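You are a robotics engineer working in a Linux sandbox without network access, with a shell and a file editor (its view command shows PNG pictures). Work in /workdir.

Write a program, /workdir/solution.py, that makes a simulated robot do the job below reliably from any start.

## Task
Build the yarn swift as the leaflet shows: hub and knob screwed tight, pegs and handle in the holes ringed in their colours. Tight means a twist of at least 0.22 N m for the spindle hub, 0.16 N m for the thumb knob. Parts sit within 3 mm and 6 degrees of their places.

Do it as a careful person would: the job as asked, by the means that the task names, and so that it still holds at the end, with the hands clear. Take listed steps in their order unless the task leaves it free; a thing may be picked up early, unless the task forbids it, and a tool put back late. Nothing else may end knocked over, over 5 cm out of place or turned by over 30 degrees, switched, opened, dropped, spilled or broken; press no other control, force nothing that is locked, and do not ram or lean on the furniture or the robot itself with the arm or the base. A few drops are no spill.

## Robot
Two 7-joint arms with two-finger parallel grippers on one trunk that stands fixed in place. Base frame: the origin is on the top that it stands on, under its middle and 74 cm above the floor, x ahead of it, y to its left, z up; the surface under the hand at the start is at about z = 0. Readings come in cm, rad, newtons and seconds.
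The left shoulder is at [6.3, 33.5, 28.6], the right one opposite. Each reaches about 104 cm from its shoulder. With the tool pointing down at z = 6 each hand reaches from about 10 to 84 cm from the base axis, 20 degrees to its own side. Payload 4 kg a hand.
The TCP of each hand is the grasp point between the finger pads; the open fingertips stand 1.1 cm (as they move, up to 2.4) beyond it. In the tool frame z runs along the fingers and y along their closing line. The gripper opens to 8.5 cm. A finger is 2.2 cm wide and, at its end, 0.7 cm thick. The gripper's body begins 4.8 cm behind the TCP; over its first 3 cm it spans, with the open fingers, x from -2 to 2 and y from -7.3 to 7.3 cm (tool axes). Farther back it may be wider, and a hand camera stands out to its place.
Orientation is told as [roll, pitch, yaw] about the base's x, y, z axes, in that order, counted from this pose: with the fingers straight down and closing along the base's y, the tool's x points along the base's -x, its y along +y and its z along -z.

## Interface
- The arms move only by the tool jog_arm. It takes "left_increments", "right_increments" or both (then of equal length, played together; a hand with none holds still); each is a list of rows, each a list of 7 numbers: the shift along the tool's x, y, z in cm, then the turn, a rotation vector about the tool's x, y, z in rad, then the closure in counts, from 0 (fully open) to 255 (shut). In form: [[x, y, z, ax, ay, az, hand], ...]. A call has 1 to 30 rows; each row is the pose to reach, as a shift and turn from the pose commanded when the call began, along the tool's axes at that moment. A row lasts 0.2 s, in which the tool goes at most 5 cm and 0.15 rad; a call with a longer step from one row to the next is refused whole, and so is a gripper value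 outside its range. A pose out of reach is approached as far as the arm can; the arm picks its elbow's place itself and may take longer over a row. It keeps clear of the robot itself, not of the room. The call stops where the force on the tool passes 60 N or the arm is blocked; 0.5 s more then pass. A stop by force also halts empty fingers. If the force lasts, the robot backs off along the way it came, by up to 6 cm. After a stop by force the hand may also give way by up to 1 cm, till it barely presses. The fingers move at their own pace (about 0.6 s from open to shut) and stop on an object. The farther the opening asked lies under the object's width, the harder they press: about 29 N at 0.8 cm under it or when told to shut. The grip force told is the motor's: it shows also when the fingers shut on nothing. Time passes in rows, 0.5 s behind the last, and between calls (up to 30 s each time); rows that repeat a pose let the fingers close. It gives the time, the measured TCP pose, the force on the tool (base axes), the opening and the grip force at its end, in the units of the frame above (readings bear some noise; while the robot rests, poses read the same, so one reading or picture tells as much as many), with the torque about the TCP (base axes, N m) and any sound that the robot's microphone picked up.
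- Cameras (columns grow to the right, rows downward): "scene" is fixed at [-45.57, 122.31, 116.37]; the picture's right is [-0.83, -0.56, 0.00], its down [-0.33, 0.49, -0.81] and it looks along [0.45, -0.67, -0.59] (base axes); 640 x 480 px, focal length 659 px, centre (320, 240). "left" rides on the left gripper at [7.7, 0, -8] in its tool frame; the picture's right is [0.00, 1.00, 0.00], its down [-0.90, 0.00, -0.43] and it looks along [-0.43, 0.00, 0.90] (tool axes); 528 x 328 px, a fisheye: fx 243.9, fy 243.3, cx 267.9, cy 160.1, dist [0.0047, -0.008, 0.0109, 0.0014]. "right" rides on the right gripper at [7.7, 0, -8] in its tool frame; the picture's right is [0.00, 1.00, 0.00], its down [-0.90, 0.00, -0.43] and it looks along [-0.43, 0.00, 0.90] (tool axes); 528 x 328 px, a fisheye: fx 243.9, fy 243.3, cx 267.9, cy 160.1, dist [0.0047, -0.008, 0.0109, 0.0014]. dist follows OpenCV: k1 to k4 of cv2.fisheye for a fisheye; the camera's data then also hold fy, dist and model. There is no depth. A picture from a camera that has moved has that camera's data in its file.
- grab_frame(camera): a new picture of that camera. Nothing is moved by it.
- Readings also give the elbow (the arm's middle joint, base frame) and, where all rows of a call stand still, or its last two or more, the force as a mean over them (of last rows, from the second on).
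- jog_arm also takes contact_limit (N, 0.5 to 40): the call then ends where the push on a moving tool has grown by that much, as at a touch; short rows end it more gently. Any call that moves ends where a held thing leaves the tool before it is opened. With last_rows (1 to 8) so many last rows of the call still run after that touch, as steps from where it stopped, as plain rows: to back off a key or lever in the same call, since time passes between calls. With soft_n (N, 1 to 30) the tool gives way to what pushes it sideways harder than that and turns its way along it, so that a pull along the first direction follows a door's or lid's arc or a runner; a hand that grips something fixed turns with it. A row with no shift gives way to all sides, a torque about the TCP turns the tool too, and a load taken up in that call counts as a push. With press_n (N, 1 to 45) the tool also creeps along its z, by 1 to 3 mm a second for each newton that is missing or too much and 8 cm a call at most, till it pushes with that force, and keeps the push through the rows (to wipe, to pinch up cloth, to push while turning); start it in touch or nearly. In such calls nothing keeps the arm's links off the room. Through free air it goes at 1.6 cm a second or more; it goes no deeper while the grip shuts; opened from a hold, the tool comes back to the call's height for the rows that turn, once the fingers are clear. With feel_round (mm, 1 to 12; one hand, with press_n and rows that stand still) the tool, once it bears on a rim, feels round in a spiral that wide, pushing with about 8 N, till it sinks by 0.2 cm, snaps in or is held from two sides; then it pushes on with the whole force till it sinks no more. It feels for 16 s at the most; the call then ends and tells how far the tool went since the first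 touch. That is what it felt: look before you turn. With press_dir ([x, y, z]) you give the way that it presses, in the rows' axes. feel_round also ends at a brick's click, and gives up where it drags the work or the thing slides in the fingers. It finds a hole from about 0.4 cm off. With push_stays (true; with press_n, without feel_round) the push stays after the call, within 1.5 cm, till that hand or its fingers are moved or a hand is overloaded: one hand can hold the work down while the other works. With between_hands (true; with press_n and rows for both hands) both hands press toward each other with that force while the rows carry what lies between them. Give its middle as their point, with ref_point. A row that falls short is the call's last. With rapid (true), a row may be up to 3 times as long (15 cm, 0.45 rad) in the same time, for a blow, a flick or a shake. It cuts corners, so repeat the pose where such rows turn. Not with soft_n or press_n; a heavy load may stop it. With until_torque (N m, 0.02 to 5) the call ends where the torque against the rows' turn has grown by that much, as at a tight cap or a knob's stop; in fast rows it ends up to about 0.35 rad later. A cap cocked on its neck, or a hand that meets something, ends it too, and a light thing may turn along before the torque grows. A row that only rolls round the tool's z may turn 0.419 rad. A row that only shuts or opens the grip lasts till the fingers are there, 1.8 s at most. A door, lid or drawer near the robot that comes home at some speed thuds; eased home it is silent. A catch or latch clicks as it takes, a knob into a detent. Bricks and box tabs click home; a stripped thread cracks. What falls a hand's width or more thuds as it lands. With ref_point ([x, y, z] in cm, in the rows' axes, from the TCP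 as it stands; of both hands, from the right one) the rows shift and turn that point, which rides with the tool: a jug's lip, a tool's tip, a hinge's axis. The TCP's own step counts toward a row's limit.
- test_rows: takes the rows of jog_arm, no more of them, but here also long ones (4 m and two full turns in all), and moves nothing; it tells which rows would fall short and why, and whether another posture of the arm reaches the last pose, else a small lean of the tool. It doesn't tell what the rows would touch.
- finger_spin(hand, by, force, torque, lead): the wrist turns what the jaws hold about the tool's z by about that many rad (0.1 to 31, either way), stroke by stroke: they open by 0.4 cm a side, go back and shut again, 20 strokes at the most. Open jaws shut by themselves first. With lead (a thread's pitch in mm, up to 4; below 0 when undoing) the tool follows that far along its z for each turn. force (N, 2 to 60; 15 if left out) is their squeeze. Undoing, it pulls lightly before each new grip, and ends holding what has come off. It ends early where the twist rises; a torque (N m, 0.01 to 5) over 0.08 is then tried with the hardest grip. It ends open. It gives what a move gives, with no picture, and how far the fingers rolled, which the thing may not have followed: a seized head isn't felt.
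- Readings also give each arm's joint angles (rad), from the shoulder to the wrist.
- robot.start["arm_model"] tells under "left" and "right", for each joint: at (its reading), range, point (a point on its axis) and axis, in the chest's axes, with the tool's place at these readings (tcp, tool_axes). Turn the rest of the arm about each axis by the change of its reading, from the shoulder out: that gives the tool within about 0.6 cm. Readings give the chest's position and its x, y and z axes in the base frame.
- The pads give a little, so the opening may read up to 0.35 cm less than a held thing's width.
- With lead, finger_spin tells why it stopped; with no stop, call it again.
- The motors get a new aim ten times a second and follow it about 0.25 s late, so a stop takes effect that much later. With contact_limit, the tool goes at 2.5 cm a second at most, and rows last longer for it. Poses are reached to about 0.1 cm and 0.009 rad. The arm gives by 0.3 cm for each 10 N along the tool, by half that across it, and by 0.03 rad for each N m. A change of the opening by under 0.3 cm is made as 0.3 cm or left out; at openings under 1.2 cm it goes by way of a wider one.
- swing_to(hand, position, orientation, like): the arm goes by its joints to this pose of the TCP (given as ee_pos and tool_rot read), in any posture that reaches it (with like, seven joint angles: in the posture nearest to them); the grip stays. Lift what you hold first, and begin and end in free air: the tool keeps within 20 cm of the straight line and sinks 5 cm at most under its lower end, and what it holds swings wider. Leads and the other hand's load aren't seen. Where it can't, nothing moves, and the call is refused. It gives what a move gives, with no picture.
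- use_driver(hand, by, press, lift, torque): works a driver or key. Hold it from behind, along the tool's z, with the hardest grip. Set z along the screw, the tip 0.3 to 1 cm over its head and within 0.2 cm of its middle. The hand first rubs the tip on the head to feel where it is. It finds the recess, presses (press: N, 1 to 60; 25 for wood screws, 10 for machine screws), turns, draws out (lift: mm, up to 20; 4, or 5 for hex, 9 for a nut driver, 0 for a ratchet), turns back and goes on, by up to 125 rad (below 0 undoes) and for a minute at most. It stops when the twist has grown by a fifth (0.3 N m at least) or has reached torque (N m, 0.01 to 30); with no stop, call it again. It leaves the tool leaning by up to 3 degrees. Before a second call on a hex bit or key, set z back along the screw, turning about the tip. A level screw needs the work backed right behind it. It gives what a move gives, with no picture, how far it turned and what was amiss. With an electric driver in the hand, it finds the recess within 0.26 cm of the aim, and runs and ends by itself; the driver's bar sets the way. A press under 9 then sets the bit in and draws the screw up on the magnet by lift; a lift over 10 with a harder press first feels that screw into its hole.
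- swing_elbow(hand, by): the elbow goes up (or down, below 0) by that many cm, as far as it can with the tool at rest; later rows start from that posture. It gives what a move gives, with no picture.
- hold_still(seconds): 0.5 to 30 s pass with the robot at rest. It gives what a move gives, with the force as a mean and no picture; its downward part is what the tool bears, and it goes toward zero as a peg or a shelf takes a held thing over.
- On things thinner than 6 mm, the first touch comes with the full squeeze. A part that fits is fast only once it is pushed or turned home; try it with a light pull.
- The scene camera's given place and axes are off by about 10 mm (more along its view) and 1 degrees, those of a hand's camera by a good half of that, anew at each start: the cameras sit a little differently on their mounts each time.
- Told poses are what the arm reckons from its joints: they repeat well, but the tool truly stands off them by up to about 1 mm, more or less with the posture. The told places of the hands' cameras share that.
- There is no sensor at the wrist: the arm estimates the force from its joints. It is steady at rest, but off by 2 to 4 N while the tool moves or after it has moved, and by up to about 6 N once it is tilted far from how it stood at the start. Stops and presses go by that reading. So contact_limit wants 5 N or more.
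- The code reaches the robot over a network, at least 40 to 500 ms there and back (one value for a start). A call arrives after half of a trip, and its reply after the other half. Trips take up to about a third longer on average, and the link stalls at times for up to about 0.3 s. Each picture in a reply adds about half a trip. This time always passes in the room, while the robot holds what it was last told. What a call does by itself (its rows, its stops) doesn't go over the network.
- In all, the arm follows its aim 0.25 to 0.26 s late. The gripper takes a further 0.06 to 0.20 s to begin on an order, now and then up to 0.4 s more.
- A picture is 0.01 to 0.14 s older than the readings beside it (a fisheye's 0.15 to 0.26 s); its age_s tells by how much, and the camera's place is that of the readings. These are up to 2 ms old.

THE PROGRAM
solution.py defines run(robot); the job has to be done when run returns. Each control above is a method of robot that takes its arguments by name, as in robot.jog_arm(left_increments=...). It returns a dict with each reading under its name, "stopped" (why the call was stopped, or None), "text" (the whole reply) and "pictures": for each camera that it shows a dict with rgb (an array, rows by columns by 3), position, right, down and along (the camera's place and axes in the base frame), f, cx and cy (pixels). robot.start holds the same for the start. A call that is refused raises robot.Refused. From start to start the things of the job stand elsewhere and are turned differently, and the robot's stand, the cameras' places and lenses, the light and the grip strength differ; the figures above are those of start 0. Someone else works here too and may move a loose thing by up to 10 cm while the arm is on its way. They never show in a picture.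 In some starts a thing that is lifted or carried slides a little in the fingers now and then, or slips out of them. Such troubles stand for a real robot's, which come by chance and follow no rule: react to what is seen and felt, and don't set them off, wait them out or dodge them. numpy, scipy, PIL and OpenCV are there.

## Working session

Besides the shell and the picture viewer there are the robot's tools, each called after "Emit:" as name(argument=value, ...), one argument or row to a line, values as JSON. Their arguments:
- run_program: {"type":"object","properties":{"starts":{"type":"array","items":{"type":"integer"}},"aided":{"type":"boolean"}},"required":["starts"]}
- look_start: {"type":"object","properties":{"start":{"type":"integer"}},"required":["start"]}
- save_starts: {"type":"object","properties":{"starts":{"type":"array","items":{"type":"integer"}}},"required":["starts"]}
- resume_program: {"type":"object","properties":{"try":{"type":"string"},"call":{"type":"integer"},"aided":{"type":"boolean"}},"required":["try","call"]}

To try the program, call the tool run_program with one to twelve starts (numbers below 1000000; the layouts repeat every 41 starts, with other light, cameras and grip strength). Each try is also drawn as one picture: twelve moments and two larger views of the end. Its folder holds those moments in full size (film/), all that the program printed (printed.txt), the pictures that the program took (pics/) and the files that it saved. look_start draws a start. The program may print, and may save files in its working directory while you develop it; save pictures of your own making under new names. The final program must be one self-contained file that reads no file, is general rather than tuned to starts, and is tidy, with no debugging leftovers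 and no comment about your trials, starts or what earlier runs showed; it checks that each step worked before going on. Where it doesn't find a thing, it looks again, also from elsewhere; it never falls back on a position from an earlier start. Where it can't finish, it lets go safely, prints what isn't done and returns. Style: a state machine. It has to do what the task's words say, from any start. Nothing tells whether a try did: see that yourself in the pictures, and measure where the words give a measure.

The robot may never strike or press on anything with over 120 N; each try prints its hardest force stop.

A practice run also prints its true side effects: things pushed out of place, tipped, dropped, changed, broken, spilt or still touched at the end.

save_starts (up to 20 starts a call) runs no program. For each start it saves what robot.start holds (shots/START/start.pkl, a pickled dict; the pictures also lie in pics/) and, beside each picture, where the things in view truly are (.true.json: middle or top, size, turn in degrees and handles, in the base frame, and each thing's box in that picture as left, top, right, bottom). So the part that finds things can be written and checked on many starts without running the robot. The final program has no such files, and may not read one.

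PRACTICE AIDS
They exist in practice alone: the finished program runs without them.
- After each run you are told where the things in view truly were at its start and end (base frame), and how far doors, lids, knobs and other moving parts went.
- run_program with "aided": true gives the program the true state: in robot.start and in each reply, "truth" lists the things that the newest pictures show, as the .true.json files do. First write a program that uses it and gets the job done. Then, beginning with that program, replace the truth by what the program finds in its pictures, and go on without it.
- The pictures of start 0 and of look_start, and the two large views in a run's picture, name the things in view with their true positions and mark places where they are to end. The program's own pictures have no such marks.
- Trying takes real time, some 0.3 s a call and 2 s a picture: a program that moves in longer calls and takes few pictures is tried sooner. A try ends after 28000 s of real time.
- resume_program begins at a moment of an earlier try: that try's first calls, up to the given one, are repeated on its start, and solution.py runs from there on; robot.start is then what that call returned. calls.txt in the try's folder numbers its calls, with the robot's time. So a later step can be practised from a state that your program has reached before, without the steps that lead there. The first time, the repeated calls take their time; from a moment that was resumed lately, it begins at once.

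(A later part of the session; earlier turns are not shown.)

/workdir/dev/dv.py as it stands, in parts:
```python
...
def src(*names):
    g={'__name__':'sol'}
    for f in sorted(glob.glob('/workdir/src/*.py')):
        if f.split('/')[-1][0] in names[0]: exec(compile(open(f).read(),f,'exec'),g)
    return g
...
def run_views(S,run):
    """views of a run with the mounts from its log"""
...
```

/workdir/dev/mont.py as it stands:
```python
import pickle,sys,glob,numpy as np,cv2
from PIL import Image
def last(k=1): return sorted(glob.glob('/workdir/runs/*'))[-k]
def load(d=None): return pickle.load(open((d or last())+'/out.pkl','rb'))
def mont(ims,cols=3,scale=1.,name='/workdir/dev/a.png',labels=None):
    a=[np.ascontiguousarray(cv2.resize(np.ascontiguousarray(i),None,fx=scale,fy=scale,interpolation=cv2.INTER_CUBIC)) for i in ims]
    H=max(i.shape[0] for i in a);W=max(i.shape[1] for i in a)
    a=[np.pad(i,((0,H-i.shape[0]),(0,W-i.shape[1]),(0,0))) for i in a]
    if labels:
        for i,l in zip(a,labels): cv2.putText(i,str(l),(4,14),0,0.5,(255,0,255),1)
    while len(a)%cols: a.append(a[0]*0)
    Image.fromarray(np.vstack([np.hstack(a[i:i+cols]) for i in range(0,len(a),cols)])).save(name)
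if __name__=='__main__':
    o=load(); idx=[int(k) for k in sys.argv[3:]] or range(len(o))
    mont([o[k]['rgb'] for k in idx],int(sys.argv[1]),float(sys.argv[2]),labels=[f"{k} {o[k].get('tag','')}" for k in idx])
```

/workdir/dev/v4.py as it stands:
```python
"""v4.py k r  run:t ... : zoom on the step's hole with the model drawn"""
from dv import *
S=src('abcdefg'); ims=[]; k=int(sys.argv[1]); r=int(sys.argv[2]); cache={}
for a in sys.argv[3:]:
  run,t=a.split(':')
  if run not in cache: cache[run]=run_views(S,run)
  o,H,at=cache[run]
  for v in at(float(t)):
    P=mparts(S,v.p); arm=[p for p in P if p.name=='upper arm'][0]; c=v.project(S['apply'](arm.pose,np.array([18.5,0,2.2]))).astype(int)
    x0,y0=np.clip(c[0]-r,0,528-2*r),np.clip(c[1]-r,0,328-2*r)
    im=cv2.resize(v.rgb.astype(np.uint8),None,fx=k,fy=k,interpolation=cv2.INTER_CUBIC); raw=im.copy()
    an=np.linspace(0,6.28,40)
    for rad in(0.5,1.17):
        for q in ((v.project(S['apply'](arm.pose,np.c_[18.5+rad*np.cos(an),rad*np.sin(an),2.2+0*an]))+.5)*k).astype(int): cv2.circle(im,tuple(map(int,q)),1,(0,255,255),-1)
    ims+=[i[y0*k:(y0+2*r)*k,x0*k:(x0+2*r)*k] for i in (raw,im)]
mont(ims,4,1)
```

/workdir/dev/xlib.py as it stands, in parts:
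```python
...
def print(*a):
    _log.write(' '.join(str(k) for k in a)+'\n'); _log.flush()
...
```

View /workdir/dev/a.png

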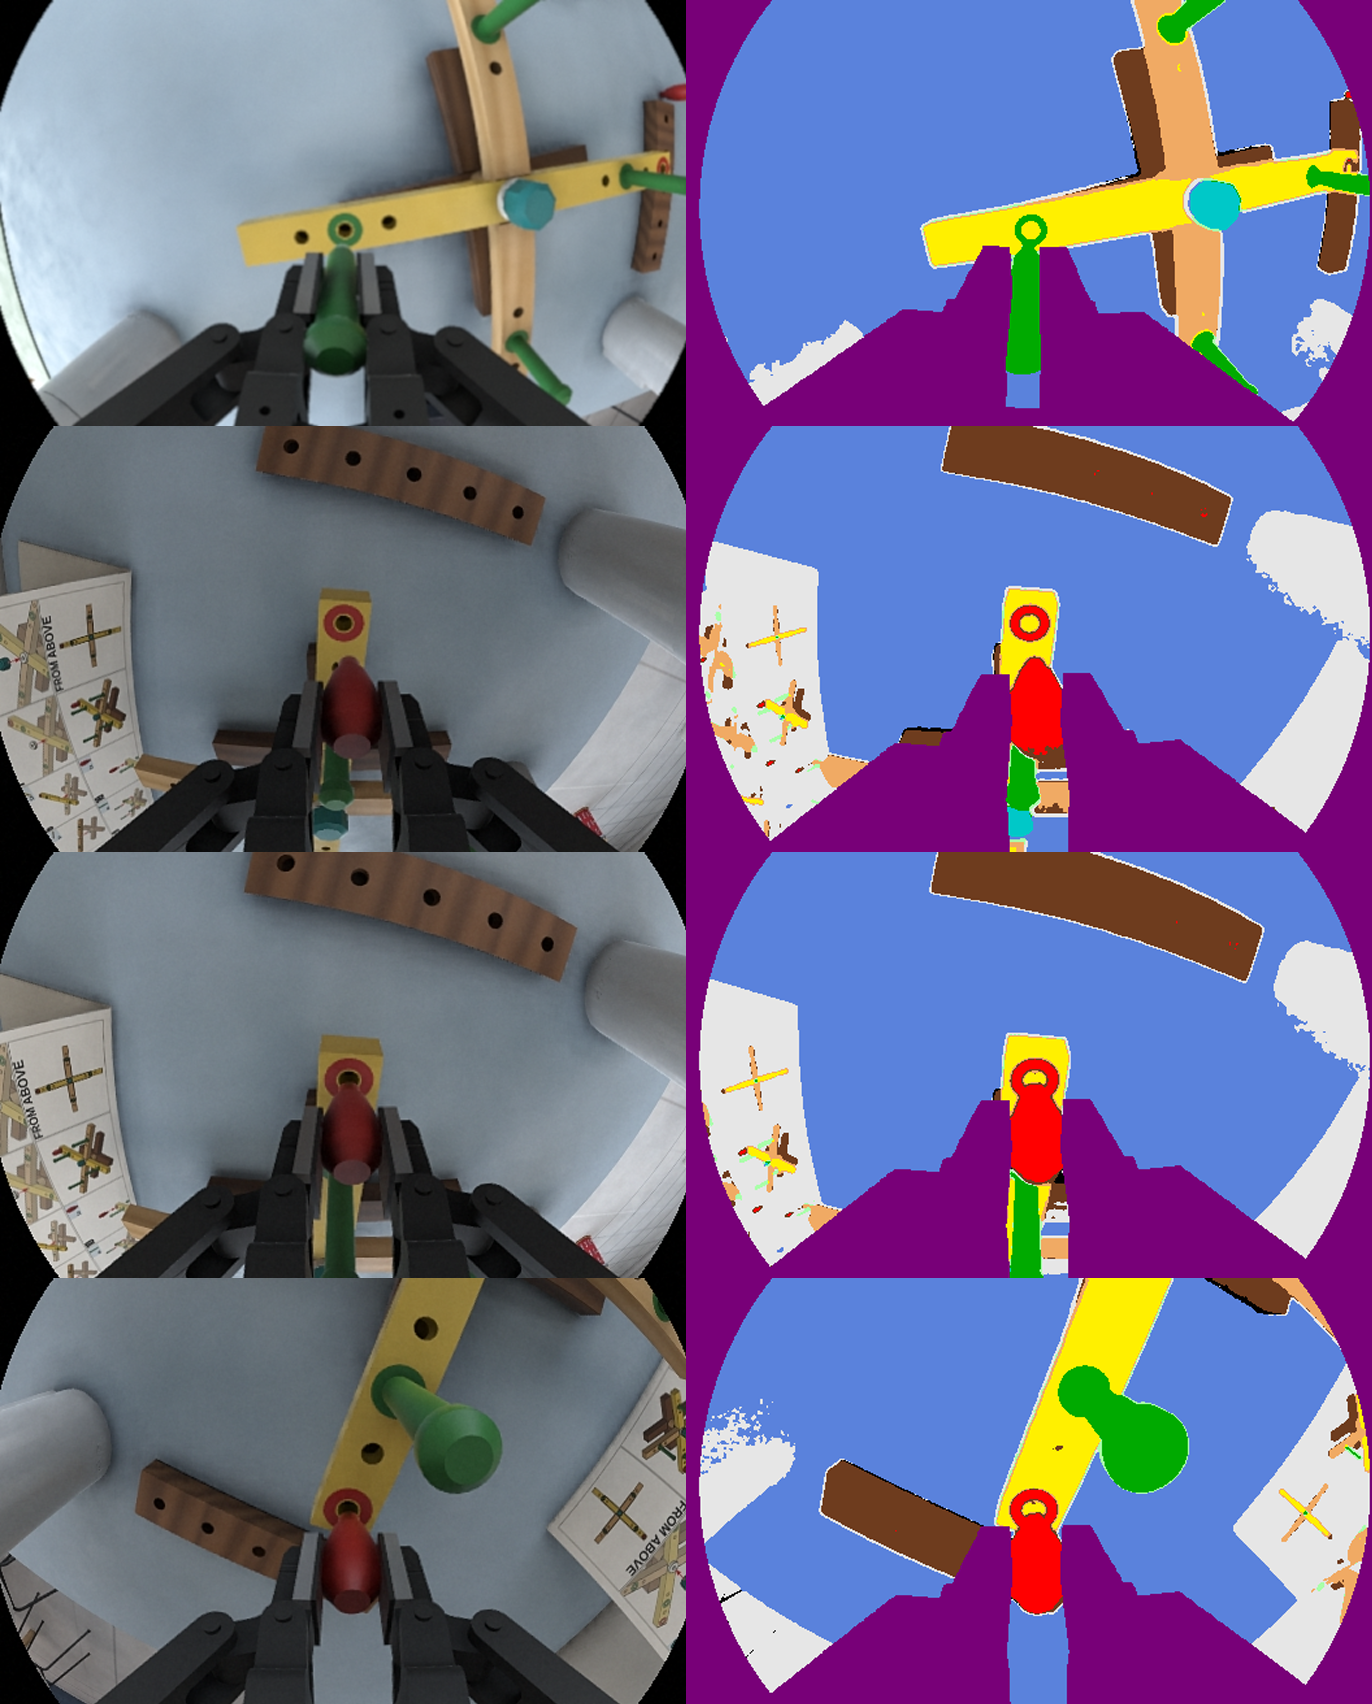

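```bash
cd /workdir/dev; python3 - <<'EOF'
from dv import *
S=src('abcdefg'); o,H,at=run_views(S,'030_start10'); ims=[]
for p in o:
    if 973<p['t']<1016 or 1055<p['t']<1066:
        T={t['name']:t for t in p['truth']}; P=dict(p['parts']); a=T['upper arm']; h=T['winding handle']
        hole=S['apply'](P['upper arm'],np.array([18.6,0,0.9]))
        print(p['t'],'arm',a['centre'],a['yaw'],a['tilt'],a['foot_top_z'],'handle',h['centre'],h['tilt'],h['foot_top_z'],'model handle-hole',(P['winding handle'][:3,3]-hole).round(2),'hole',hole.round(2),'r',np.hypot(*(np.array(h['centre'])-a['centre'])[:2]).round(2))
EOF
python3 v4.py 5 32 030_start10:976.0 030_start10:980.0 030_start10:984.9 030_start10:988.4 030_start10:993.4 030_start10:997.0 030_start10:1058.6 030_start10:1062.1
```

```text
973.7 arm [25.7, -4.2, 7.6] -79.0 0 [6.5, 8.7] handle [28.9, -22.5, 15.8] 0 [13.2, 18.5] model handle-hole [-0.09 -0.05  5.77] hole [ 28.92 -22.42   7.4 ] r 18.58
976.0 arm [25.7, -4.2, 7.6] -79.0 0 [6.5, 8.7] handle [29.1, -22.4, 12.2] 1 [9.5, 14.8] model handle-hole [-0.01  0.08  2.12] hole [ 29.04 -22.53   7.4 ] r 18.51
980.0 arm [25.7, -4.2, 7.6] -79.0 3 [5.6, 9.7] handle [29.0, -22.5, 10.4] 1 [7.7, 13.0] model handle-hole [-0.01 -0.03  0.35] hole [ 28.99 -22.46   7.4 ] r 18.6
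982.7 arm [25.7, -4.1, 7.6] -79.0 0 [6.5, 8.7] handle [28.9, -22.4, 15.8] 1 [13.1, 18.5] model handle-hole [-0.11  0.06  5.78] hole [ 28.99 -22.46   7.4 ] r 18.58
984.9 arm [25.7, -4.1, 7.6] -79.0 0 [6.5, 8.7] handle [29.1, -22.6, 12.1] 1 [9.4, 14.8] model handle-hole [ 0.12 -0.18  2.11] hole [ 28.99 -22.44   7.4 ] r 18.81
988.4 arm [25.7, -4.2, 7.6] -80.0 3 [5.7, 9.6] handle [29.0, -22.5, 10.4] 1 [7.7, 13.1] model handle-hole [-0.03 -0.14  0.41] hole [ 28.99 -22.45   7.4 ] r 18.6
991.1 arm [25.7, -4.2, 7.6] -80.0 0 [6.5, 8.7] handle [29.1, -22.5, 15.7] 0 [13.1, 18.4] model handle-hole [ 0.04 -0.13  5.73] hole [ 28.99 -22.45   7.4 ] r 18.61
993.4 arm [25.7, -4.2, 7.6] -80.0 0 [6.5, 8.7] handle [28.9, -22.3, 12.1] 1 [9.4, 14.7] model handle-hole [-0.06  0.14  2.13] hole [ 28.85 -22.49   7.4 ] r 18.38
997.0 arm [25.7, -4.2, 7.6] -80.0 3 [5.5, 9.8] handle [28.9, -22.4, 10.4] 1 [7.7, 13.1] model handle-hole [-0.02  0.11  0.49] hole [ 28.84 -22.52   7.4 ] r 18.48
999.7 arm [25.7, -4.2, 7.6] -80.0 0 [6.5, 8.7] handle [28.9, -22.3, 15.6] 1 [12.9, 18.3] model handle-hole [-0.07  0.15  5.66] hole [ 28.84 -22.52   7.4 ] r 18.38
1001.9 arm [25.7, -4.2, 7.6] -80.0 0 [6.5, 8.7] handle [28.9, -22.8, 12.0] 1 [9.4, 14.7] model handle-hole [ 0.13 -0.32  2.13] hole [ 28.8  -22.51   7.4 ] r 18.87
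1005.5 arm [25.7, -4.2, 7.6] -80.0 3 [5.5, 9.8] handle [28.9, -22.8, 10.4] 1 [7.7, 13.1] model handle-hole [ 0.1  -0.34  0.45] hole [ 28.79 -22.51   7.4 ] r 18.87
1008.1 arm [25.7, -4.2, 7.6] -80.0 0 [6.5, 8.7] handle [28.9, -22.7, 15.6] 1 [13.0, 18.3] model handle-hole [ 0.09 -0.27  5.71] hole [ 28.79 -22.51   7.4 ] r 18.77
1010.4 arm [25.7, -4.2, 7.6] -80.0 0 [6.5, 8.7] handle [28.7, -22.2, 12.0] 2 [9.3, 14.7] model handle-hole [-0.14  0.29  2.11] hole [ 28.77 -22.53   7.4 ] r 18.25
1013.9 arm [25.7, -4.2, 7.6] -80.0 3 [5.5, 9.8] handle [28.9, -22.2, 10.4] 2 [7.7, 13.1] model handle-hole [0.03 0.21 0.54] hole [ 28.78 -22.51   7.4 ] r 18.28
1056.3 arm [25.7, -4.2, 7.6] -80.0 0 [6.5, 8.7] handle [28.6, -22.7, 15.8] 0 [13.2, 18.5] model handle-hole [-0.01 -0.06  5.78] hole [ 28.61 -22.5    7.4 ] r 18.73
1058.6 arm [25.7, -4.2, 7.6] -80.0 0 [6.5, 8.7] handle [28.8, -22.5, 12.1] 0 [9.4, 14.8] model handle-hole [0.02 0.01 2.13] hole [ 28.72 -22.45   7.4 ] r 18.56
1062.1 arm [25.7, -4.2, 7.6] -80.0 0 [6.5, 8.7] handle [28.8, -22.5, 10.3] 1 [7.6, 13.0] model handle-hole [0.02 0.06 0.32] hole [ 28.71 -22.43   7.4 ] r 18.56
1065.4 arm [25.7, -4.2, 7.6] -80.0 0 [6.5, 8.7] handle [28.8, -22.5, 10.0] 0 [7.4, 12.7] model handle-hole [0.02 0.06 0.32] hole [ 28.71 -22.43   7.4 ] r 18.56
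```

View /workdir/dev/a.png

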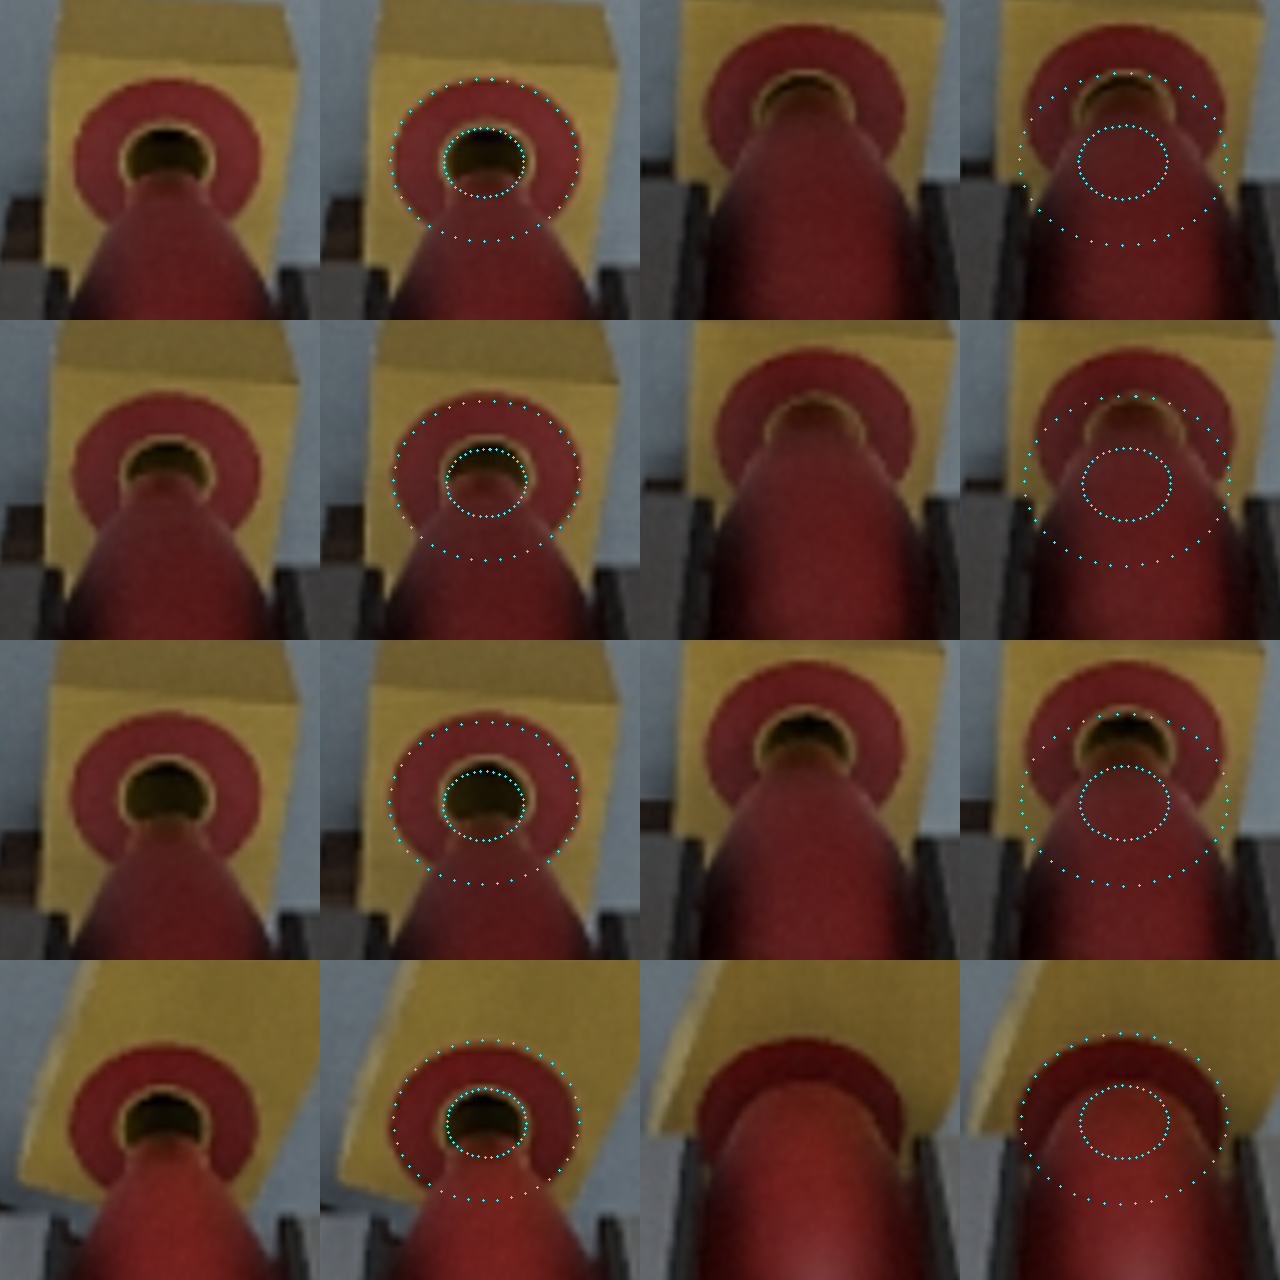

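```bash
cd /workdir; ls; wc -l src/*; cat dev/build.sh; cat src/a_head.py src/b_shapes.py
```

```text
__pycache__
dev
pics
runs
shots
solution.py
src
start0
    98 src/a_head.py
   198 src/b_shapes.py
   294 src/c_vision.py
   243 src/d_find.py
   198 src/e_hand.py
   485 src/f_plan.py
   265 src/g_watch.py
   635 src/h_build.py
    46 src/z_dev.py
  2462 total
#!/bin/bash
# build.sh final | build.sh [real_limit sim_limit troubles resume_run]
cd /workdir; if [ "$1" = final ]; then cat src/[a-h]_*.py | grep -v '# dev$' > solution.py; else cat src/[a-h]_*.py src/z_dev.py > solution.py
echo "LIMIT_REAL, LIMIT_SIM, LIMIT_TROUBLES, RESUME = ${1:-2400}, ${2:-1800}, ${3:-4}, '${4}'" >> solution.py; fi
python3 -m pyflakes solution.py 2>/dev/null | head; python3 -m py_compile solution.py; wc -l solution.py
"""Builds the yarn swift.

A state machine (class Builder) surveys the table with the hand cameras, calibrates them, chooses a
building site and then fetches, fits and checks one part after the other in the leaflet's order.
Lengths are in cm, angles in rad, forces in N and torques in N m; poses are 4 x 4 matrices in the base frame.
"""
import enum
import heapq
import itertools
from typing import NamedTuple

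import cv2
import numpy as np
from scipy.spatial.transform import Rotation

deg = np.radians
UP = np.array([0.0, 0.0, 1.0])
TOOL_DOWN = np.diag([-1.0, 1.0, -1.0])
np.set_printoptions(precision=2, suppress=True, linewidth=200)  # dev
DEV = {"log": None, "trace": False, "t": 0, "pics": [], "truth": None}  # dev
def note(*a): print(f"{DEV['t']:6.1f}", *[round(float(k), 2) if isinstance(k, (float, np.floating)) else k for k in a], file=DEV["log"], flush=True)  # dev
def trace(*a): DEV["trace"] and note(*a)  # dev


class Trouble(Exception):
    """A step did not go as planned; the state machine looks again and retries."""


# ---------------------------------------------------------------- poses

def turn(vector):
    return Rotation.from_rotvec(vector).as_matrix()


def rotvec(matrix):
    return Rotation.from_matrix(matrix[:3, :3]).as_rotvec()


def pose(position=(0, 0, 0), rotation=np.eye(3)):
    T = np.eye(4)
    T[:3, :3], T[:3, 3] = rotation, position
    return T


def flat_pose(x, y, z=0.0, yaw=0.0):
    c, s = np.cos(yaw), np.sin(yaw)
    return np.array([[c, -s, 0, x], [s, c, 0, y], [0, 0, 1, z], [0, 0, 0, 1.0]])


def inverse(T):
    return np.linalg.inv(T)


def shifted(T, offset):
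    return pose(T[:3, 3] + offset, T[:3, :3])


def apply(T, points):
    return points @ T[:3, :3].T + T[:3, 3]


def heading(angle):
    return np.array([np.cos(angle), np.sin(angle), 0.0])


def azimuth(vector):
    return np.arctan2(vector[1], vector[0])


def wrap(angle, period=2 * np.pi):
    return (angle + period / 2) % period - period / 2


def norm(vector):
    return np.linalg.norm(vector, axis=-1)


def tool_pose(position, yaw, lean=0.0, bank=0.0):
    """The tool pointing down, its camera looking along yaw; lean > 0 lays the hand over away from its camera."""
    return pose(position, turn(UP * yaw) @ turn([bank, lean, 0]) @ TOOL_DOWN)


def tool_angles(T):
    """Yaw, lean and bank of a tool pose: the inverse of tool_pose."""
    M = T[:3, :3] @ TOOL_DOWN
    axis = np.cross(M[2], UP)
    swing = axis * np.arctan2(norm(axis), M[2, 2]) / max(norm(axis), 1e-9)
    return azimuth((M @ turn(-swing))[:, 0]), swing[1], swing[0]

def truth(*parts):  # dev
    out = []  # dev
    for part in parts if DEV["truth"] else ():  # dev
        c = [t for t in DEV["truth"] if t["name"] == part.name]  # dev
        if c and part.pose is not None:  # dev
            m = apply(part.pose, SHAPES[part.name].middle); t = min(c, key=lambda t: norm(m - t["centre"]))  # dev
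            yaw = "" if part.shape.is_turned else f"y{np.degrees(wrap(part.yaw - deg(t['yaw']), np.pi / 2)):.1f}"  # dev
            out.append(f"[{part.name.split()[0]} {m - t['centre']} {yaw} tilt {np.degrees(np.arccos(np.clip(part.pose[2, 2], -1, 1))):.1f}/{t['tilt']}]")  # dev
    return " ".join(out)  # dev

# ---------------------------------------------------------------- shapes

BLUE, BROWN, TAN, YELLOW, GREEN, TEAL, RED, GREY, DARK, MINT, STEEL, HIDDEN, NOTHING = range(13)


class Solid:
    """A convex piece of one colour, spanned between two polygons of equal corner count."""

    def __init__(self, bottom, top, colour):
        n = len(bottom)
        self.colour = colour
        self.corners = np.vstack([bottom, top]).astype(float)
        self.low, self.high = self.corners.min(0), self.corners.max(0)
        self.centre = (self.low + self.high) / 2
        self.radius = norm(self.corners - self.centre).max()
        i, j = np.arange(n), (np.arange(n) + 1) % n
        faces = np.vstack([np.c_[i, j, j + n], [[0, 1, 2], [n, n + 1, n + 2]]])
        a, b, c = (self.corners[faces[:, k]] for k in range(3))
        normals = np.cross(b - a, c - a)
        normals *= (np.sign(np.sum(normals * (a - self.centre), 1)) / norm(normals))[:, None]
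        self.normals, self.offsets = normals, np.sum(normals * a, 1)
        self.edges = np.vstack([np.c_[i, j], np.c_[i + n, j + n], np.c_[j, j + n]])
        self.edge_faces = np.vstack([np.c_[i, np.full(n, n)], np.c_[i, np.full(n, n + 1)], np.c_[i, j]])
        self.is_mark = (self.high - self.low).min() < 0.05

    def hit(self, origin, rays):
        """How far along each unit ray the solid begins; inf where the ray misses it."""
        distance = np.full(len(rays), np.inf)
        to_centre = self.centre - origin
        near = np.flatnonzero(to_centre @ to_centre - np.maximum(rays @ to_centre, 0) ** 2 < self.radius ** 2)
        if len(near):
            slope = rays[near] @ self.normals.T
            t = (self.offsets - self.normals @ origin) / np.where(np.abs(slope) < 1e-9, 1e-9, slope)
            enter = np.where(slope <= -1e-9, t, -np.inf).max(1)
            leave = np.where(slope > -1e-9, t, np.inf).min(1)
            distance[near] = np.where((enter < leave) & (enter > 0), enter, np.inf)
        return distance

    def outline(self, eye, spacing):
        """Points on the silhouette as seen from eye, an angle of spacing apart, with their outward directions."""
        front = self.normals @ eye > self.offsets
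        edges = self.edges[front[self.edge_faces[:, 0]] != front[self.edge_faces[:, 1]]]
        start, along = self.corners[edges[:, 0]], self.corners[edges[:, 1]] - self.corners[edges[:, 0]]
        sight = start + along / 2 - eye
        seen_length = np.cumsum(norm(np.cross(along, sight)) / norm(sight) ** 2)
        if not len(edges):
            return start, along
        steps = np.interp(np.arange(spacing / 2, seen_length[-1], spacing), np.r_[0, seen_length], np.arange(len(edges) + 1))
        index = steps.astype(int)
        points = start[index] + along[index] * (steps - index)[:, None]
        outward = np.cross(along[index], points - eye)
        return points, outward * (np.sign(np.sum(outward * (points - self.centre), 1)) / norm(outward))[:, None]

    def skin(self, spacing):
        """Points all over the surface, about spacing apart."""
        axes = [np.linspace(a, b, int((b - a) / spacing) + 2) for a, b in zip(self.low, self.high)]
        points = np.stack(np.meshgrid(*axes), -1).reshape(-1, 3)
        height = points @ self.normals.T - self.offsets
        face, outside = height.argmax(1), height.max(1)
        return (points - self.normals[face] * outside[:, None])[np.abs(outside) < 0.55 * spacing]


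def box(x, y, z, colour):
    square = [(x[0], y[0]), (x[1], y[0]), (x[1], y[1]), (x[0], y[1])]
    return Solid(np.c_[square, [z[0]] * 4], np.c_[square, [z[1]] * 4], colour)


def turned(profile, colour, x=0.0, sides=24):
    """The solids of a turned shape, given as (height, radius) pairs, about an upright axis through x."""
    angles = (np.arange(sides) + 0.5) * 2 * np.pi / sides
    rims = [np.c_[x + r * np.cos(angles), r * np.sin(angles), np.full(sides, z)] for z, r in profile]
    return [Solid(a, b, colour) for a, b in zip(rims, rims[1:]) if b[0, 2] != a[0, 2]]


def mark(x, z, radius, colour, layer=1):
    """A painted disc, or the mouth of a hole, on a level face; a negative layer puts it on an underside."""
    return turned([(z, radius), (z + 0.004 * layer, radius)], colour, x)


def glare(profile):
    """The flat top of a lacquered part, which mirrors the room and so may show any colour."""
    return mark(0, *profile[-1], HIDDEN)


def notched_bar(length, width, height, notch_up, colour):
    y, gap = (-width / 2, width / 2), width / 2 + 0.05
    web = (0, height / 2) if notch_up else (height / 2, height)
    return [box((-length / 2, -gap), y, (0, height), colour), box((gap, length / 2), y, (0, height), colour),
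            box((-gap, gap), y, web, colour)]


def swift_arm(notch_up, colour):
    solids = notched_bar(40, 3, ARM_HEIGHT, notch_up, colour) + mark(0, 1.1 if notch_up else ARM_HEIGHT, 0.41, DARK)
    solids += mark(0, 0 if notch_up else 1.1, 0.41, DARK, -1)
    for side in (-1, 1):
        solids += mark(side * PEG_HOLE, ARM_HEIGHT, 1.17, GREEN) + mark(side * PEG_HOLE, ARM_HEIGHT, 0.6, colour, 2)
        for x in (9.5, PEG_HOLE, 15.5):
            solids += mark(side * x, ARM_HEIGHT, 0.5, DARK, 3)
    return solids


def foot_bar(notch_up):
    pads = [solid for side in (-1, 1) for solid in mark(side * 11.3, 0, 1.25, DARK, -1)]
    return notched_bar(26, 3.6, FOOT_HEIGHT, notch_up, BROWN) + pads


class Shape:
    """What one kind of thing looks like. Its origin is the middle of its underside; a bar lies along x."""

    def __init__(self, solids, is_turned=False, skin_spacing=0.6):
        self.solids, self.is_turned = solids, is_turned
        self.colour = solids[0].colour
        self.bulk = [solid for solid in solids if not solid.is_mark]
        self.corners = np.vstack([solid.corners for solid in self.bulk])
        self.size = np.ptp(self.corners, axis=0)
        self.middle = self.corners.min(0) + self.size / 2
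        self.cloud = np.vstack([solid.skin(skin_spacing) for solid in self.bulk])
        self.boxes = np.array([[solid.low, solid.high] for solid in self.bulk])


FOOT_HEIGHT, HUB_HEIGHT, RING_HEIGHT, ARM_HEIGHT = 2.7, 3.0, 0.8, 2.2
STUD_TOP, SPINDLE_LENGTH, TENON, PITCH = 4.1, 8.0, 1.3, 0.125
PEG_HOLE, HANDLE_HOLE, BLOCK_HOLES, BLOCK_HEIGHT = 12.5, 18.6, (-9.0, -4.5, 0.0, 4.5, 9.0), 2.4
PEG_PROFILE = np.array([(0, 0.36), (0.3, 0.45), (TENON, 0.45), (TENON, 0.66), (8.35, 0.66), (8.55, 0.88), (9.0, 0.88), (9.4, 0.51)])
HANDLE_PROFILE = np.array([(0, 0.38), (0.3, 0.47), (TENON, 0.47), (TENON, 0.8), (2.75, 1.05), (4.35, 1.09), (5.3, 0.58)])

SHAPES = {
    "studded foot bar": Shape(foot_bar(True) + turned([(1.35, 0.38), (STUD_TOP, 0.38)], STEEL)),
    "cross foot bar": Shape(foot_bar(False) + mark(0, FOOT_HEIGHT, 0.43, DARK) + mark(0, 1.35, 0.43, DARK, -1)),
    "lower arm": Shape(swift_arm(True, TAN)),
    "upper arm": Shape(swift_arm(False, YELLOW) + mark(HANDLE_HOLE, ARM_HEIGHT, 1.17, RED)
                       + mark(HANDLE_HOLE, ARM_HEIGHT, 0.6, YELLOW, 2) + mark(HANDLE_HOLE, ARM_HEIGHT, 0.5, DARK, 3)),
    "spindle hub": Shape(turned([(0, 1.79), (HUB_HEIGHT, 1.79)], TAN) + mark(0, 0, 0.43, DARK, -1)
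                         + turned([(HUB_HEIGHT, 0.37), (SPINDLE_LENGTH, 0.37)], STEEL), True),
    "bearing ring": Shape(turned([(0, 1.55), (RING_HEIGHT, 1.55)], GREY) + mark(0, RING_HEIGHT, 0.42, DARK)
                          + mark(0, 0, 0.42, DARK, -1), True),
    "thumb knob": Shape(turned([(0, 1.68), (1.85, 1.68), (2.3, 1.19)], TEAL, sides=8) + mark(0, 0, 0.45, DARK, -1), True),
    "skein peg": Shape(turned(PEG_PROFILE, GREEN) + glare(PEG_PROFILE), True),
    "winding handle": Shape(turned(HANDLE_PROFILE, RED) + glare(HANDLE_PROFILE), True),
    "peg block": Shape([box((-11.2, 11.2), (-2.2, 2.2), (0, BLOCK_HEIGHT), BROWN)]
                       + [solid for x in BLOCK_HOLES for solid in mark(x, BLOCK_HEIGHT, 0.5, DARK)]),
    "leaflet": Shape([Solid([(-9.65, -21, 0), (9.65, -21, 0), (9.65, 21, 0), (-9.65, 21, 0)],
                            [(3.2, -21, 26.5), (4.0, -21, 26.5), (4.0, 21, 26.5), (3.2, 21, 26.5)], GREY)], skin_spacing=1.5),
    "arm base": Shape(turned([(0, 4.7), (22, 4.7), (24, 5.6), (36, 5.6)], GREY, sides=16), True, skin_spacing=1.5),
    "trunk": Shape(turned([(0, 5.2), (8, 5.2)], GREY, sides=16) + [box((-14, 4.5), (-4.5, 4.5), (7.5, 10.5), DARK),
                                                                   box((-14, 2), (-3, 3), (10.5, 40), DARK)], skin_spacing=1.5),
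}


def filled_block(holes):
    """The peg block and the pegs that stand in it, as one shape."""
    pegs = [solid for x in holes for solid in turned(PEG_PROFILE + (BLOCK_HEIGHT - TENON, 0), GREEN, x, sides=12)]
    return Shape(SHAPES["peg block"].solids + pegs, skin_spacing=1.5)


def fingertip(opening):
    """How far the fingertips stand beyond the TCP."""
    return np.interp(opening, [1.7, 3.25, 4.4, 5.9, 7.3, 8.5], [2.41, 2.34, 2.19, 1.9, 1.55, 1.12])


def gripper_boxes(opening):
    """The gripper, its camera and the wrist as boxes (low and high corner) in the tool frame."""
    half, tip = opening / 2, fingertip(opening)
    finger = [[(-1.1, half, tip - 0.8), (1.1, half + 0.75, tip)],
              [(-1.1, half, tip - 4.0), (1.1, half + 1.4, tip - 0.6)],
              [(-1.9, half - 0.2, tip - 6.0), (1.9, half + 3.0, tip - 3.9)],
              [(-1.9, half / 2, -6.5), (1.9, min(7.3, half + 4.7), tip - 5.5)]]
    mirrored = [[(x0, -y1, z0), (x1, -y0, z1)] for (x0, y0, z0), (x1, y1, z1) in finger]
    body = [[(-2.0, -7.3, -10.0), (2.0, 7.3, -4.8)], [(-3.8, -4.3, -16.0), (3.8, 4.3, -7.8)],
            [(3.0, -2.2, -13.0), (10.0, 2.2, -7.4)], [(-4.7, -4.9, -36.0), (9.0, 4.9, -14.0)]]
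    return np.array(finger + mirrored + body)


def finger_solids(opening):
    """What the hand's own camera sees of the gripper, in the tool frame."""
    def level(side, x, inner, outer, z):
        return [(-x, side * inner, z), (x, side * inner, z), (x, side * outer, z), (-x, side * outer, z)]

    half, tip = opening / 2, fingertip(opening)
    pieces = [((1.13, half - 0.03, half + 0.9, tip), (1.13, half - 0.03, half + 1.5, tip - 3.9)),
              ((1.95, half - 0.05, half + 1.3, tip - 4.1), (1.95, 0.4 + half / 5, 2.2 + half / 4, -7.2)),
              ((1.3, half + 0.5, half + 2.9, tip - 4.0), (1.3, 3.0, 7.0, -7.0))]
    return [box((-1.6, 1.6), (-3.0, 3.0), (-7.0, -4.8), HIDDEN)] + [
        Solid(level(side, *low), level(side, *high), HIDDEN) for side in (-1, 1) for low, high in pieces]


def cast(eye, rays, bodies):
    """Distance, colour and solid (as its id) of what each unit ray meets first; bodies are (solids, pose) pairs."""
    distance, colour, which = np.full(len(rays), np.inf), np.full(len(rays), NOTHING), np.zeros(len(rays), np.int64)
    for solids, T in bodies:
        origin, local_rays = (eye - T[:3, 3]) @ T[:3, :3], rays @ T[:3, :3]
        for solid in solids:
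            t = solid.hit(origin, local_rays)
            nearer = t < distance
            distance[nearer], colour[nearer], which[nearer] = t[nearer], solid.colour, id(solid)
    return distance, colour, which
```

```bash
cd /workdir; cat src/e_hand.py
```

```text
# ---------------------------------------------------------------- the hands

WRIST, UPPER_LINK, FOREARM = 30.95, 42.1, 31.4
TWIST_LOW, TWIST_HIGH = deg(45), deg(315)
FULL_OPENING, SHUT = 8.6, 255
ROW_SHIFT, ROW_TURN, ROWS = 4.0, 0.14, 30


def densify(poses, shift=ROW_SHIFT, angle=ROW_TURN):
    """The path after its first pose, in steps no longer than a row may be."""
    steps = []
    for a, b in zip(poses, poses[1:]):
        way, spin = b[:3, 3] - a[:3, 3], rotvec(inverse(a) @ b)
        count = int(max(norm(way) / shift, norm(spin) / angle)) + 1
        steps += [pose(a[:3, 3] + way * k / count, a[:3, :3] @ turn(spin * k / count)) for k in range(1, count + 1)]
    return steps


class Hand:
    """One arm with its gripper and its camera."""

    def __init__(self, robot, side, readings):
        self.robot, self.side, self.readings = robot, side, readings
        self.sign = 1 if side == "left" else -1
        self.base = np.array([*robot.start["arm_model"][side]["point"][0][:2], 0.0])
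        self.shoulder = self.base + UP * robot.start["chest position"][2]
        self.closure = 0
        self.load, self.hold = None, None
        self.told_mount = inverse(self.pose) @ camera_pose(robot.start["pictures"][side])
        self.correction, self.table_tint = np.eye(4), None

    def reading(self, name):
        return np.array(self.readings[f"{self.side}_{name}"])

    @property
    def pose(self):
        return pose(self.reading("ee_pos"), Rotation.from_euler("xyz", self.reading("tool_rot")).as_matrix() @ TOOL_DOWN)

    @property
    def opening(self):
        return float(self.reading("width"))

    def look(self, labelled=True):
        picture = self.robot.grab_frame(camera=self.side)
        DEV["truth"] = picture.get("truth"); DEV["pics"].append({**picture["pictures"][self.side], "hand": self.side, "truth": DEV["truth"], "st": {k: v for k, v in self.readings.items() if k not in ("pictures", "arm_model", "truth")}, "t": DEV["t"], "correction": self.correction, "parts": [(p.name, p.pose) for p in DEV["scene"].things]})  # dev
        view = View(picture["pictures"][self.side], self)
        return view.label() if labelled else view

    # The arm's own coordinates of a tool pose: azimuth and radius about its base, height, twist, lean and bank.
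    # The twist is the yaw counted from the azimuth; the last joint limits it to less than a full turn.

    def coordinates(self, T):
        yaw, lean, bank = tool_angles(T)
        out = T[:3, 3] - self.base
        return np.array([azimuth(out), norm(out[:2]), out[2], (yaw - azimuth(out)) % (2 * np.pi), lean, bank])

    def place_of(self, coordinates):
        direction, radius, height, twist, lean, bank = coordinates
        return tool_pose(self.base + heading(direction) * radius + UP * height, direction + twist, lean, bank)

    @property
    def here(self):
        """The present coordinates, the twist unwrapped as the last joint stands unless the forearm is rolled over."""
        coordinates, joints = self.coordinates(self.pose), self.reading("joint angles")
        twist = np.pi - self.sign * joints[6] * (abs(joints[4]) < np.pi / 2)
        coordinates[3] = twist + wrap(coordinates[3] - twist)
        return coordinates

    @property
    def is_tangled(self):
        """Whether the shoulder or the wrist has gone over into a mirror posture, in which joints soon meet their ends."""
        joints = self.reading("joint angles")
        return abs(joints[2]) > 1.5 or abs(joints[4]) > 1.5 or joints[5] < 0

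    def raise_elbow(self):
        """Bring the elbow back up if it has drifted to a side."""
        joints = self.reading("joint angles")
        if abs(joints[2]) > 0.7 and abs(joints[1]) > 0.12:
            self.readings.update(self.robot.swing_elbow(hand=self.side, by=40))
            note("   elbow", self.side, joints, self.reading("joint angles"), self.readings["time_s"] - DEV["t"]); DEV["t"] = self.readings["time_s"]  # dev

    def swing(self, coordinates):
        """Go there by the joints, ending in the plain posture; says whether the robot finds a way."""
        T = self.place_of(coordinates)
        plain = [-self.sign * coordinates[0], 0.3, 0, 1.9, 0, 0.6, self.sign * (np.pi - coordinates[3])]
        angles = Rotation.from_matrix(T[:3, :3] @ TOOL_DOWN).as_euler("xyz")
        before = self.reading("joint angles")  # dev
        try:
            self.readings.update(self.robot.swing_to(hand=self.side, position=T[:3, 3].tolist(), orientation=angles.tolist(),
                                                     like=list(map(float, plain))))
        except self.robot.Refused:
            note("   swing refused", before)  # dev
            return False
        note("   swing", self.side, before, self.reading("joint angles"), self.readings["time_s"] - DEV["t"], self.readings["stopped"]); DEV["t"] = self.readings["time_s"]  # dev
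        return True

    def strain(self, T):
        """How awkward a pose is for the arm with its elbow up; infinite out of reach."""
        out = T[:3, 3] - WRIST * T[:3, 2] - self.shoulder
        distance, radius, direction = norm(out), norm(out[:2]), azimuth(out)
        if not 24.5 < distance < 72 or radius < 18 or T[2, 2] > -0.45:
            return np.inf
        dip = np.arctan2(out[2], radius) - np.arccos((FOREARM ** 2 + distance ** 2 - UPPER_LINK ** 2) / (2 * FOREARM * distance))
        forward, side = heading(direction), heading(direction + np.pi / 2)
        forearm, under = forward * np.cos(dip) + UP * np.sin(dip), forward * np.sin(dip) - UP * np.cos(dip)
        bend = np.arccos(np.clip(forearm @ T[:3, 2], -1, 1))
        strain = np.inf
        for branch in (1, -1) if bend < deg(110) else ():
            roll = np.arctan2(branch * side @ T[:3, 2], branch * under @ T[:3, 2])
            hinge = side * np.cos(roll) - under * np.sin(roll)
            twist = abs(np.arctan2(-hinge @ T[:3, 0], -hinge @ T[:3, 1]))
            if abs(roll) < deg(125 if branch > 0 else 50) and twist < deg(152):
                excess = [(distance - 64) / 5, (31 - distance) / 4, (twist - deg(110)) / deg(25), (abs(roll) - deg(30)) / deg(50)]
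                strain = min(strain, np.sum(np.maximum(excess, 0) ** 2) + (branch < 0))
        return strain

    def rows(self, poses):
        rows, start, last = [], inverse(self.pose), np.zeros(3)
        for T in poses:
            spin = rotvec(start @ T)
            last = min(spin, spin * (1 - 2 * np.pi / max(norm(spin), 1e-9)), key=lambda option: norm(option - last))
            rows.append([*map(float, (start @ T)[:3, 3]), *map(float, last), self.closure])
        return rows

    def reaches(self, poses):
        """Whether the robot finds the whole path in reach."""
        picks = np.unique(np.linspace(0, len(poses) - 1, ROWS).round().astype(int))
        try:
            text = self.robot.test_rows(**{f"{self.side}_increments": self.rows([poses[k] for k in picks])})["text"]
        except self.robot.Refused as refusal:
            note("test_rows refused", refusal)  # dev
            return False
        if "every row is in reach" not in text: note("test_rows", text[:300])  # dev
        return "every row is in reach" in text

    def jog(self, rows, **options):
        return jog({self: rows}, **options)

    def follow(self, poses, shift=ROW_SHIFT, angle=ROW_TURN):
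        """Move through free air, and come to rest."""
        follow({self: densify([self.pose, *poses], shift, angle)})

    def probe(self, T, force, shift=0.3):
        """Move to the pose, but stop at a touch; returns how far the tool stands above it."""
        for first in range(3):
            poses = densify([self.pose, T], shift)
            if self.jog(self.rows(poses[:ROWS]), contact_limit=force) or len(poses) <= ROWS:
                break
        return self.pose[2, 3] - T[2, 3]

    def open(self, opening):
        """Set the opening, without moving the tool."""
        self.load = None
        closure = int(np.clip(round(SHUT * (1 - opening / FULL_OPENING)), 0, SHUT))
        if closure != self.closure:
            self.closure = closure
            self.jog([[0] * 6 + [closure]])

    def grip(self, part, width):
        """Shut the fingers on the part, and check that they stop at its width."""
        self.closure = SHUT
        self.jog([[0] * 6 + [SHUT]])
        if not -0.45 < self.opening - width < 0.4:
            raise Trouble(f"the fingers found {self.opening:.1f} cm where the {part.name} is {width:.1f} cm wide")
        self.load, self.hold, part.hole = part, inverse(self.pose) @ part.pose, None

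    def carried(self):
        """Check that the load is still between the fingers, and update its pose."""
        if self.load:
            self.load.pose = self.pose @ self.hold
            if self.opening < 0.45:
                part, self.load = self.load, None
                part.lose()
                raise Trouble(f"the {part.name} slipped out of the fingers")


def jog(rows, **options):
    """One call of jog_arm, with rows for one hand or both; returns why it ended early, or None."""
    first = next(iter(rows))
    reply = first.robot.jog_arm(**{f"{hand.side}_increments": rows[hand] for hand in rows}, **options)
    first.readings.update(reply)
    DEV["t"] = reply["time_s"]  # dev
    extra = [l.split("; the commanded")[0][:130] for l in reply["text"].split("\n") if not l.startswith(("time_s", "left_", "right_", "chest", "left joints", "right joints", "stops so far")) and "as much as was asked" not in l]  # dev
    if extra: note("   |", extra, "z", first.pose[2, 3], "F", first.reading("ft_force"))  # dev
    for hand in rows:
        hand.carried()
    return reply["stopped"] or ("out of reach" if "out of reach" in reply["text"] else None)


def follow(paths):
    """Play the hands' paths together, with two rows of rest at the end."""
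    count = max(map(len, paths.values())) + 2
    for first in range(0, count, ROWS):
        picks = range(first, min(first + ROWS, count))
        stop = jog({hand: hand.rows([path[min(k, len(path) - 1)] for k in picks]) for hand, path in paths.items()})
        if stop:
            raise Trouble(f"the arm stopped short ({stop})")
```

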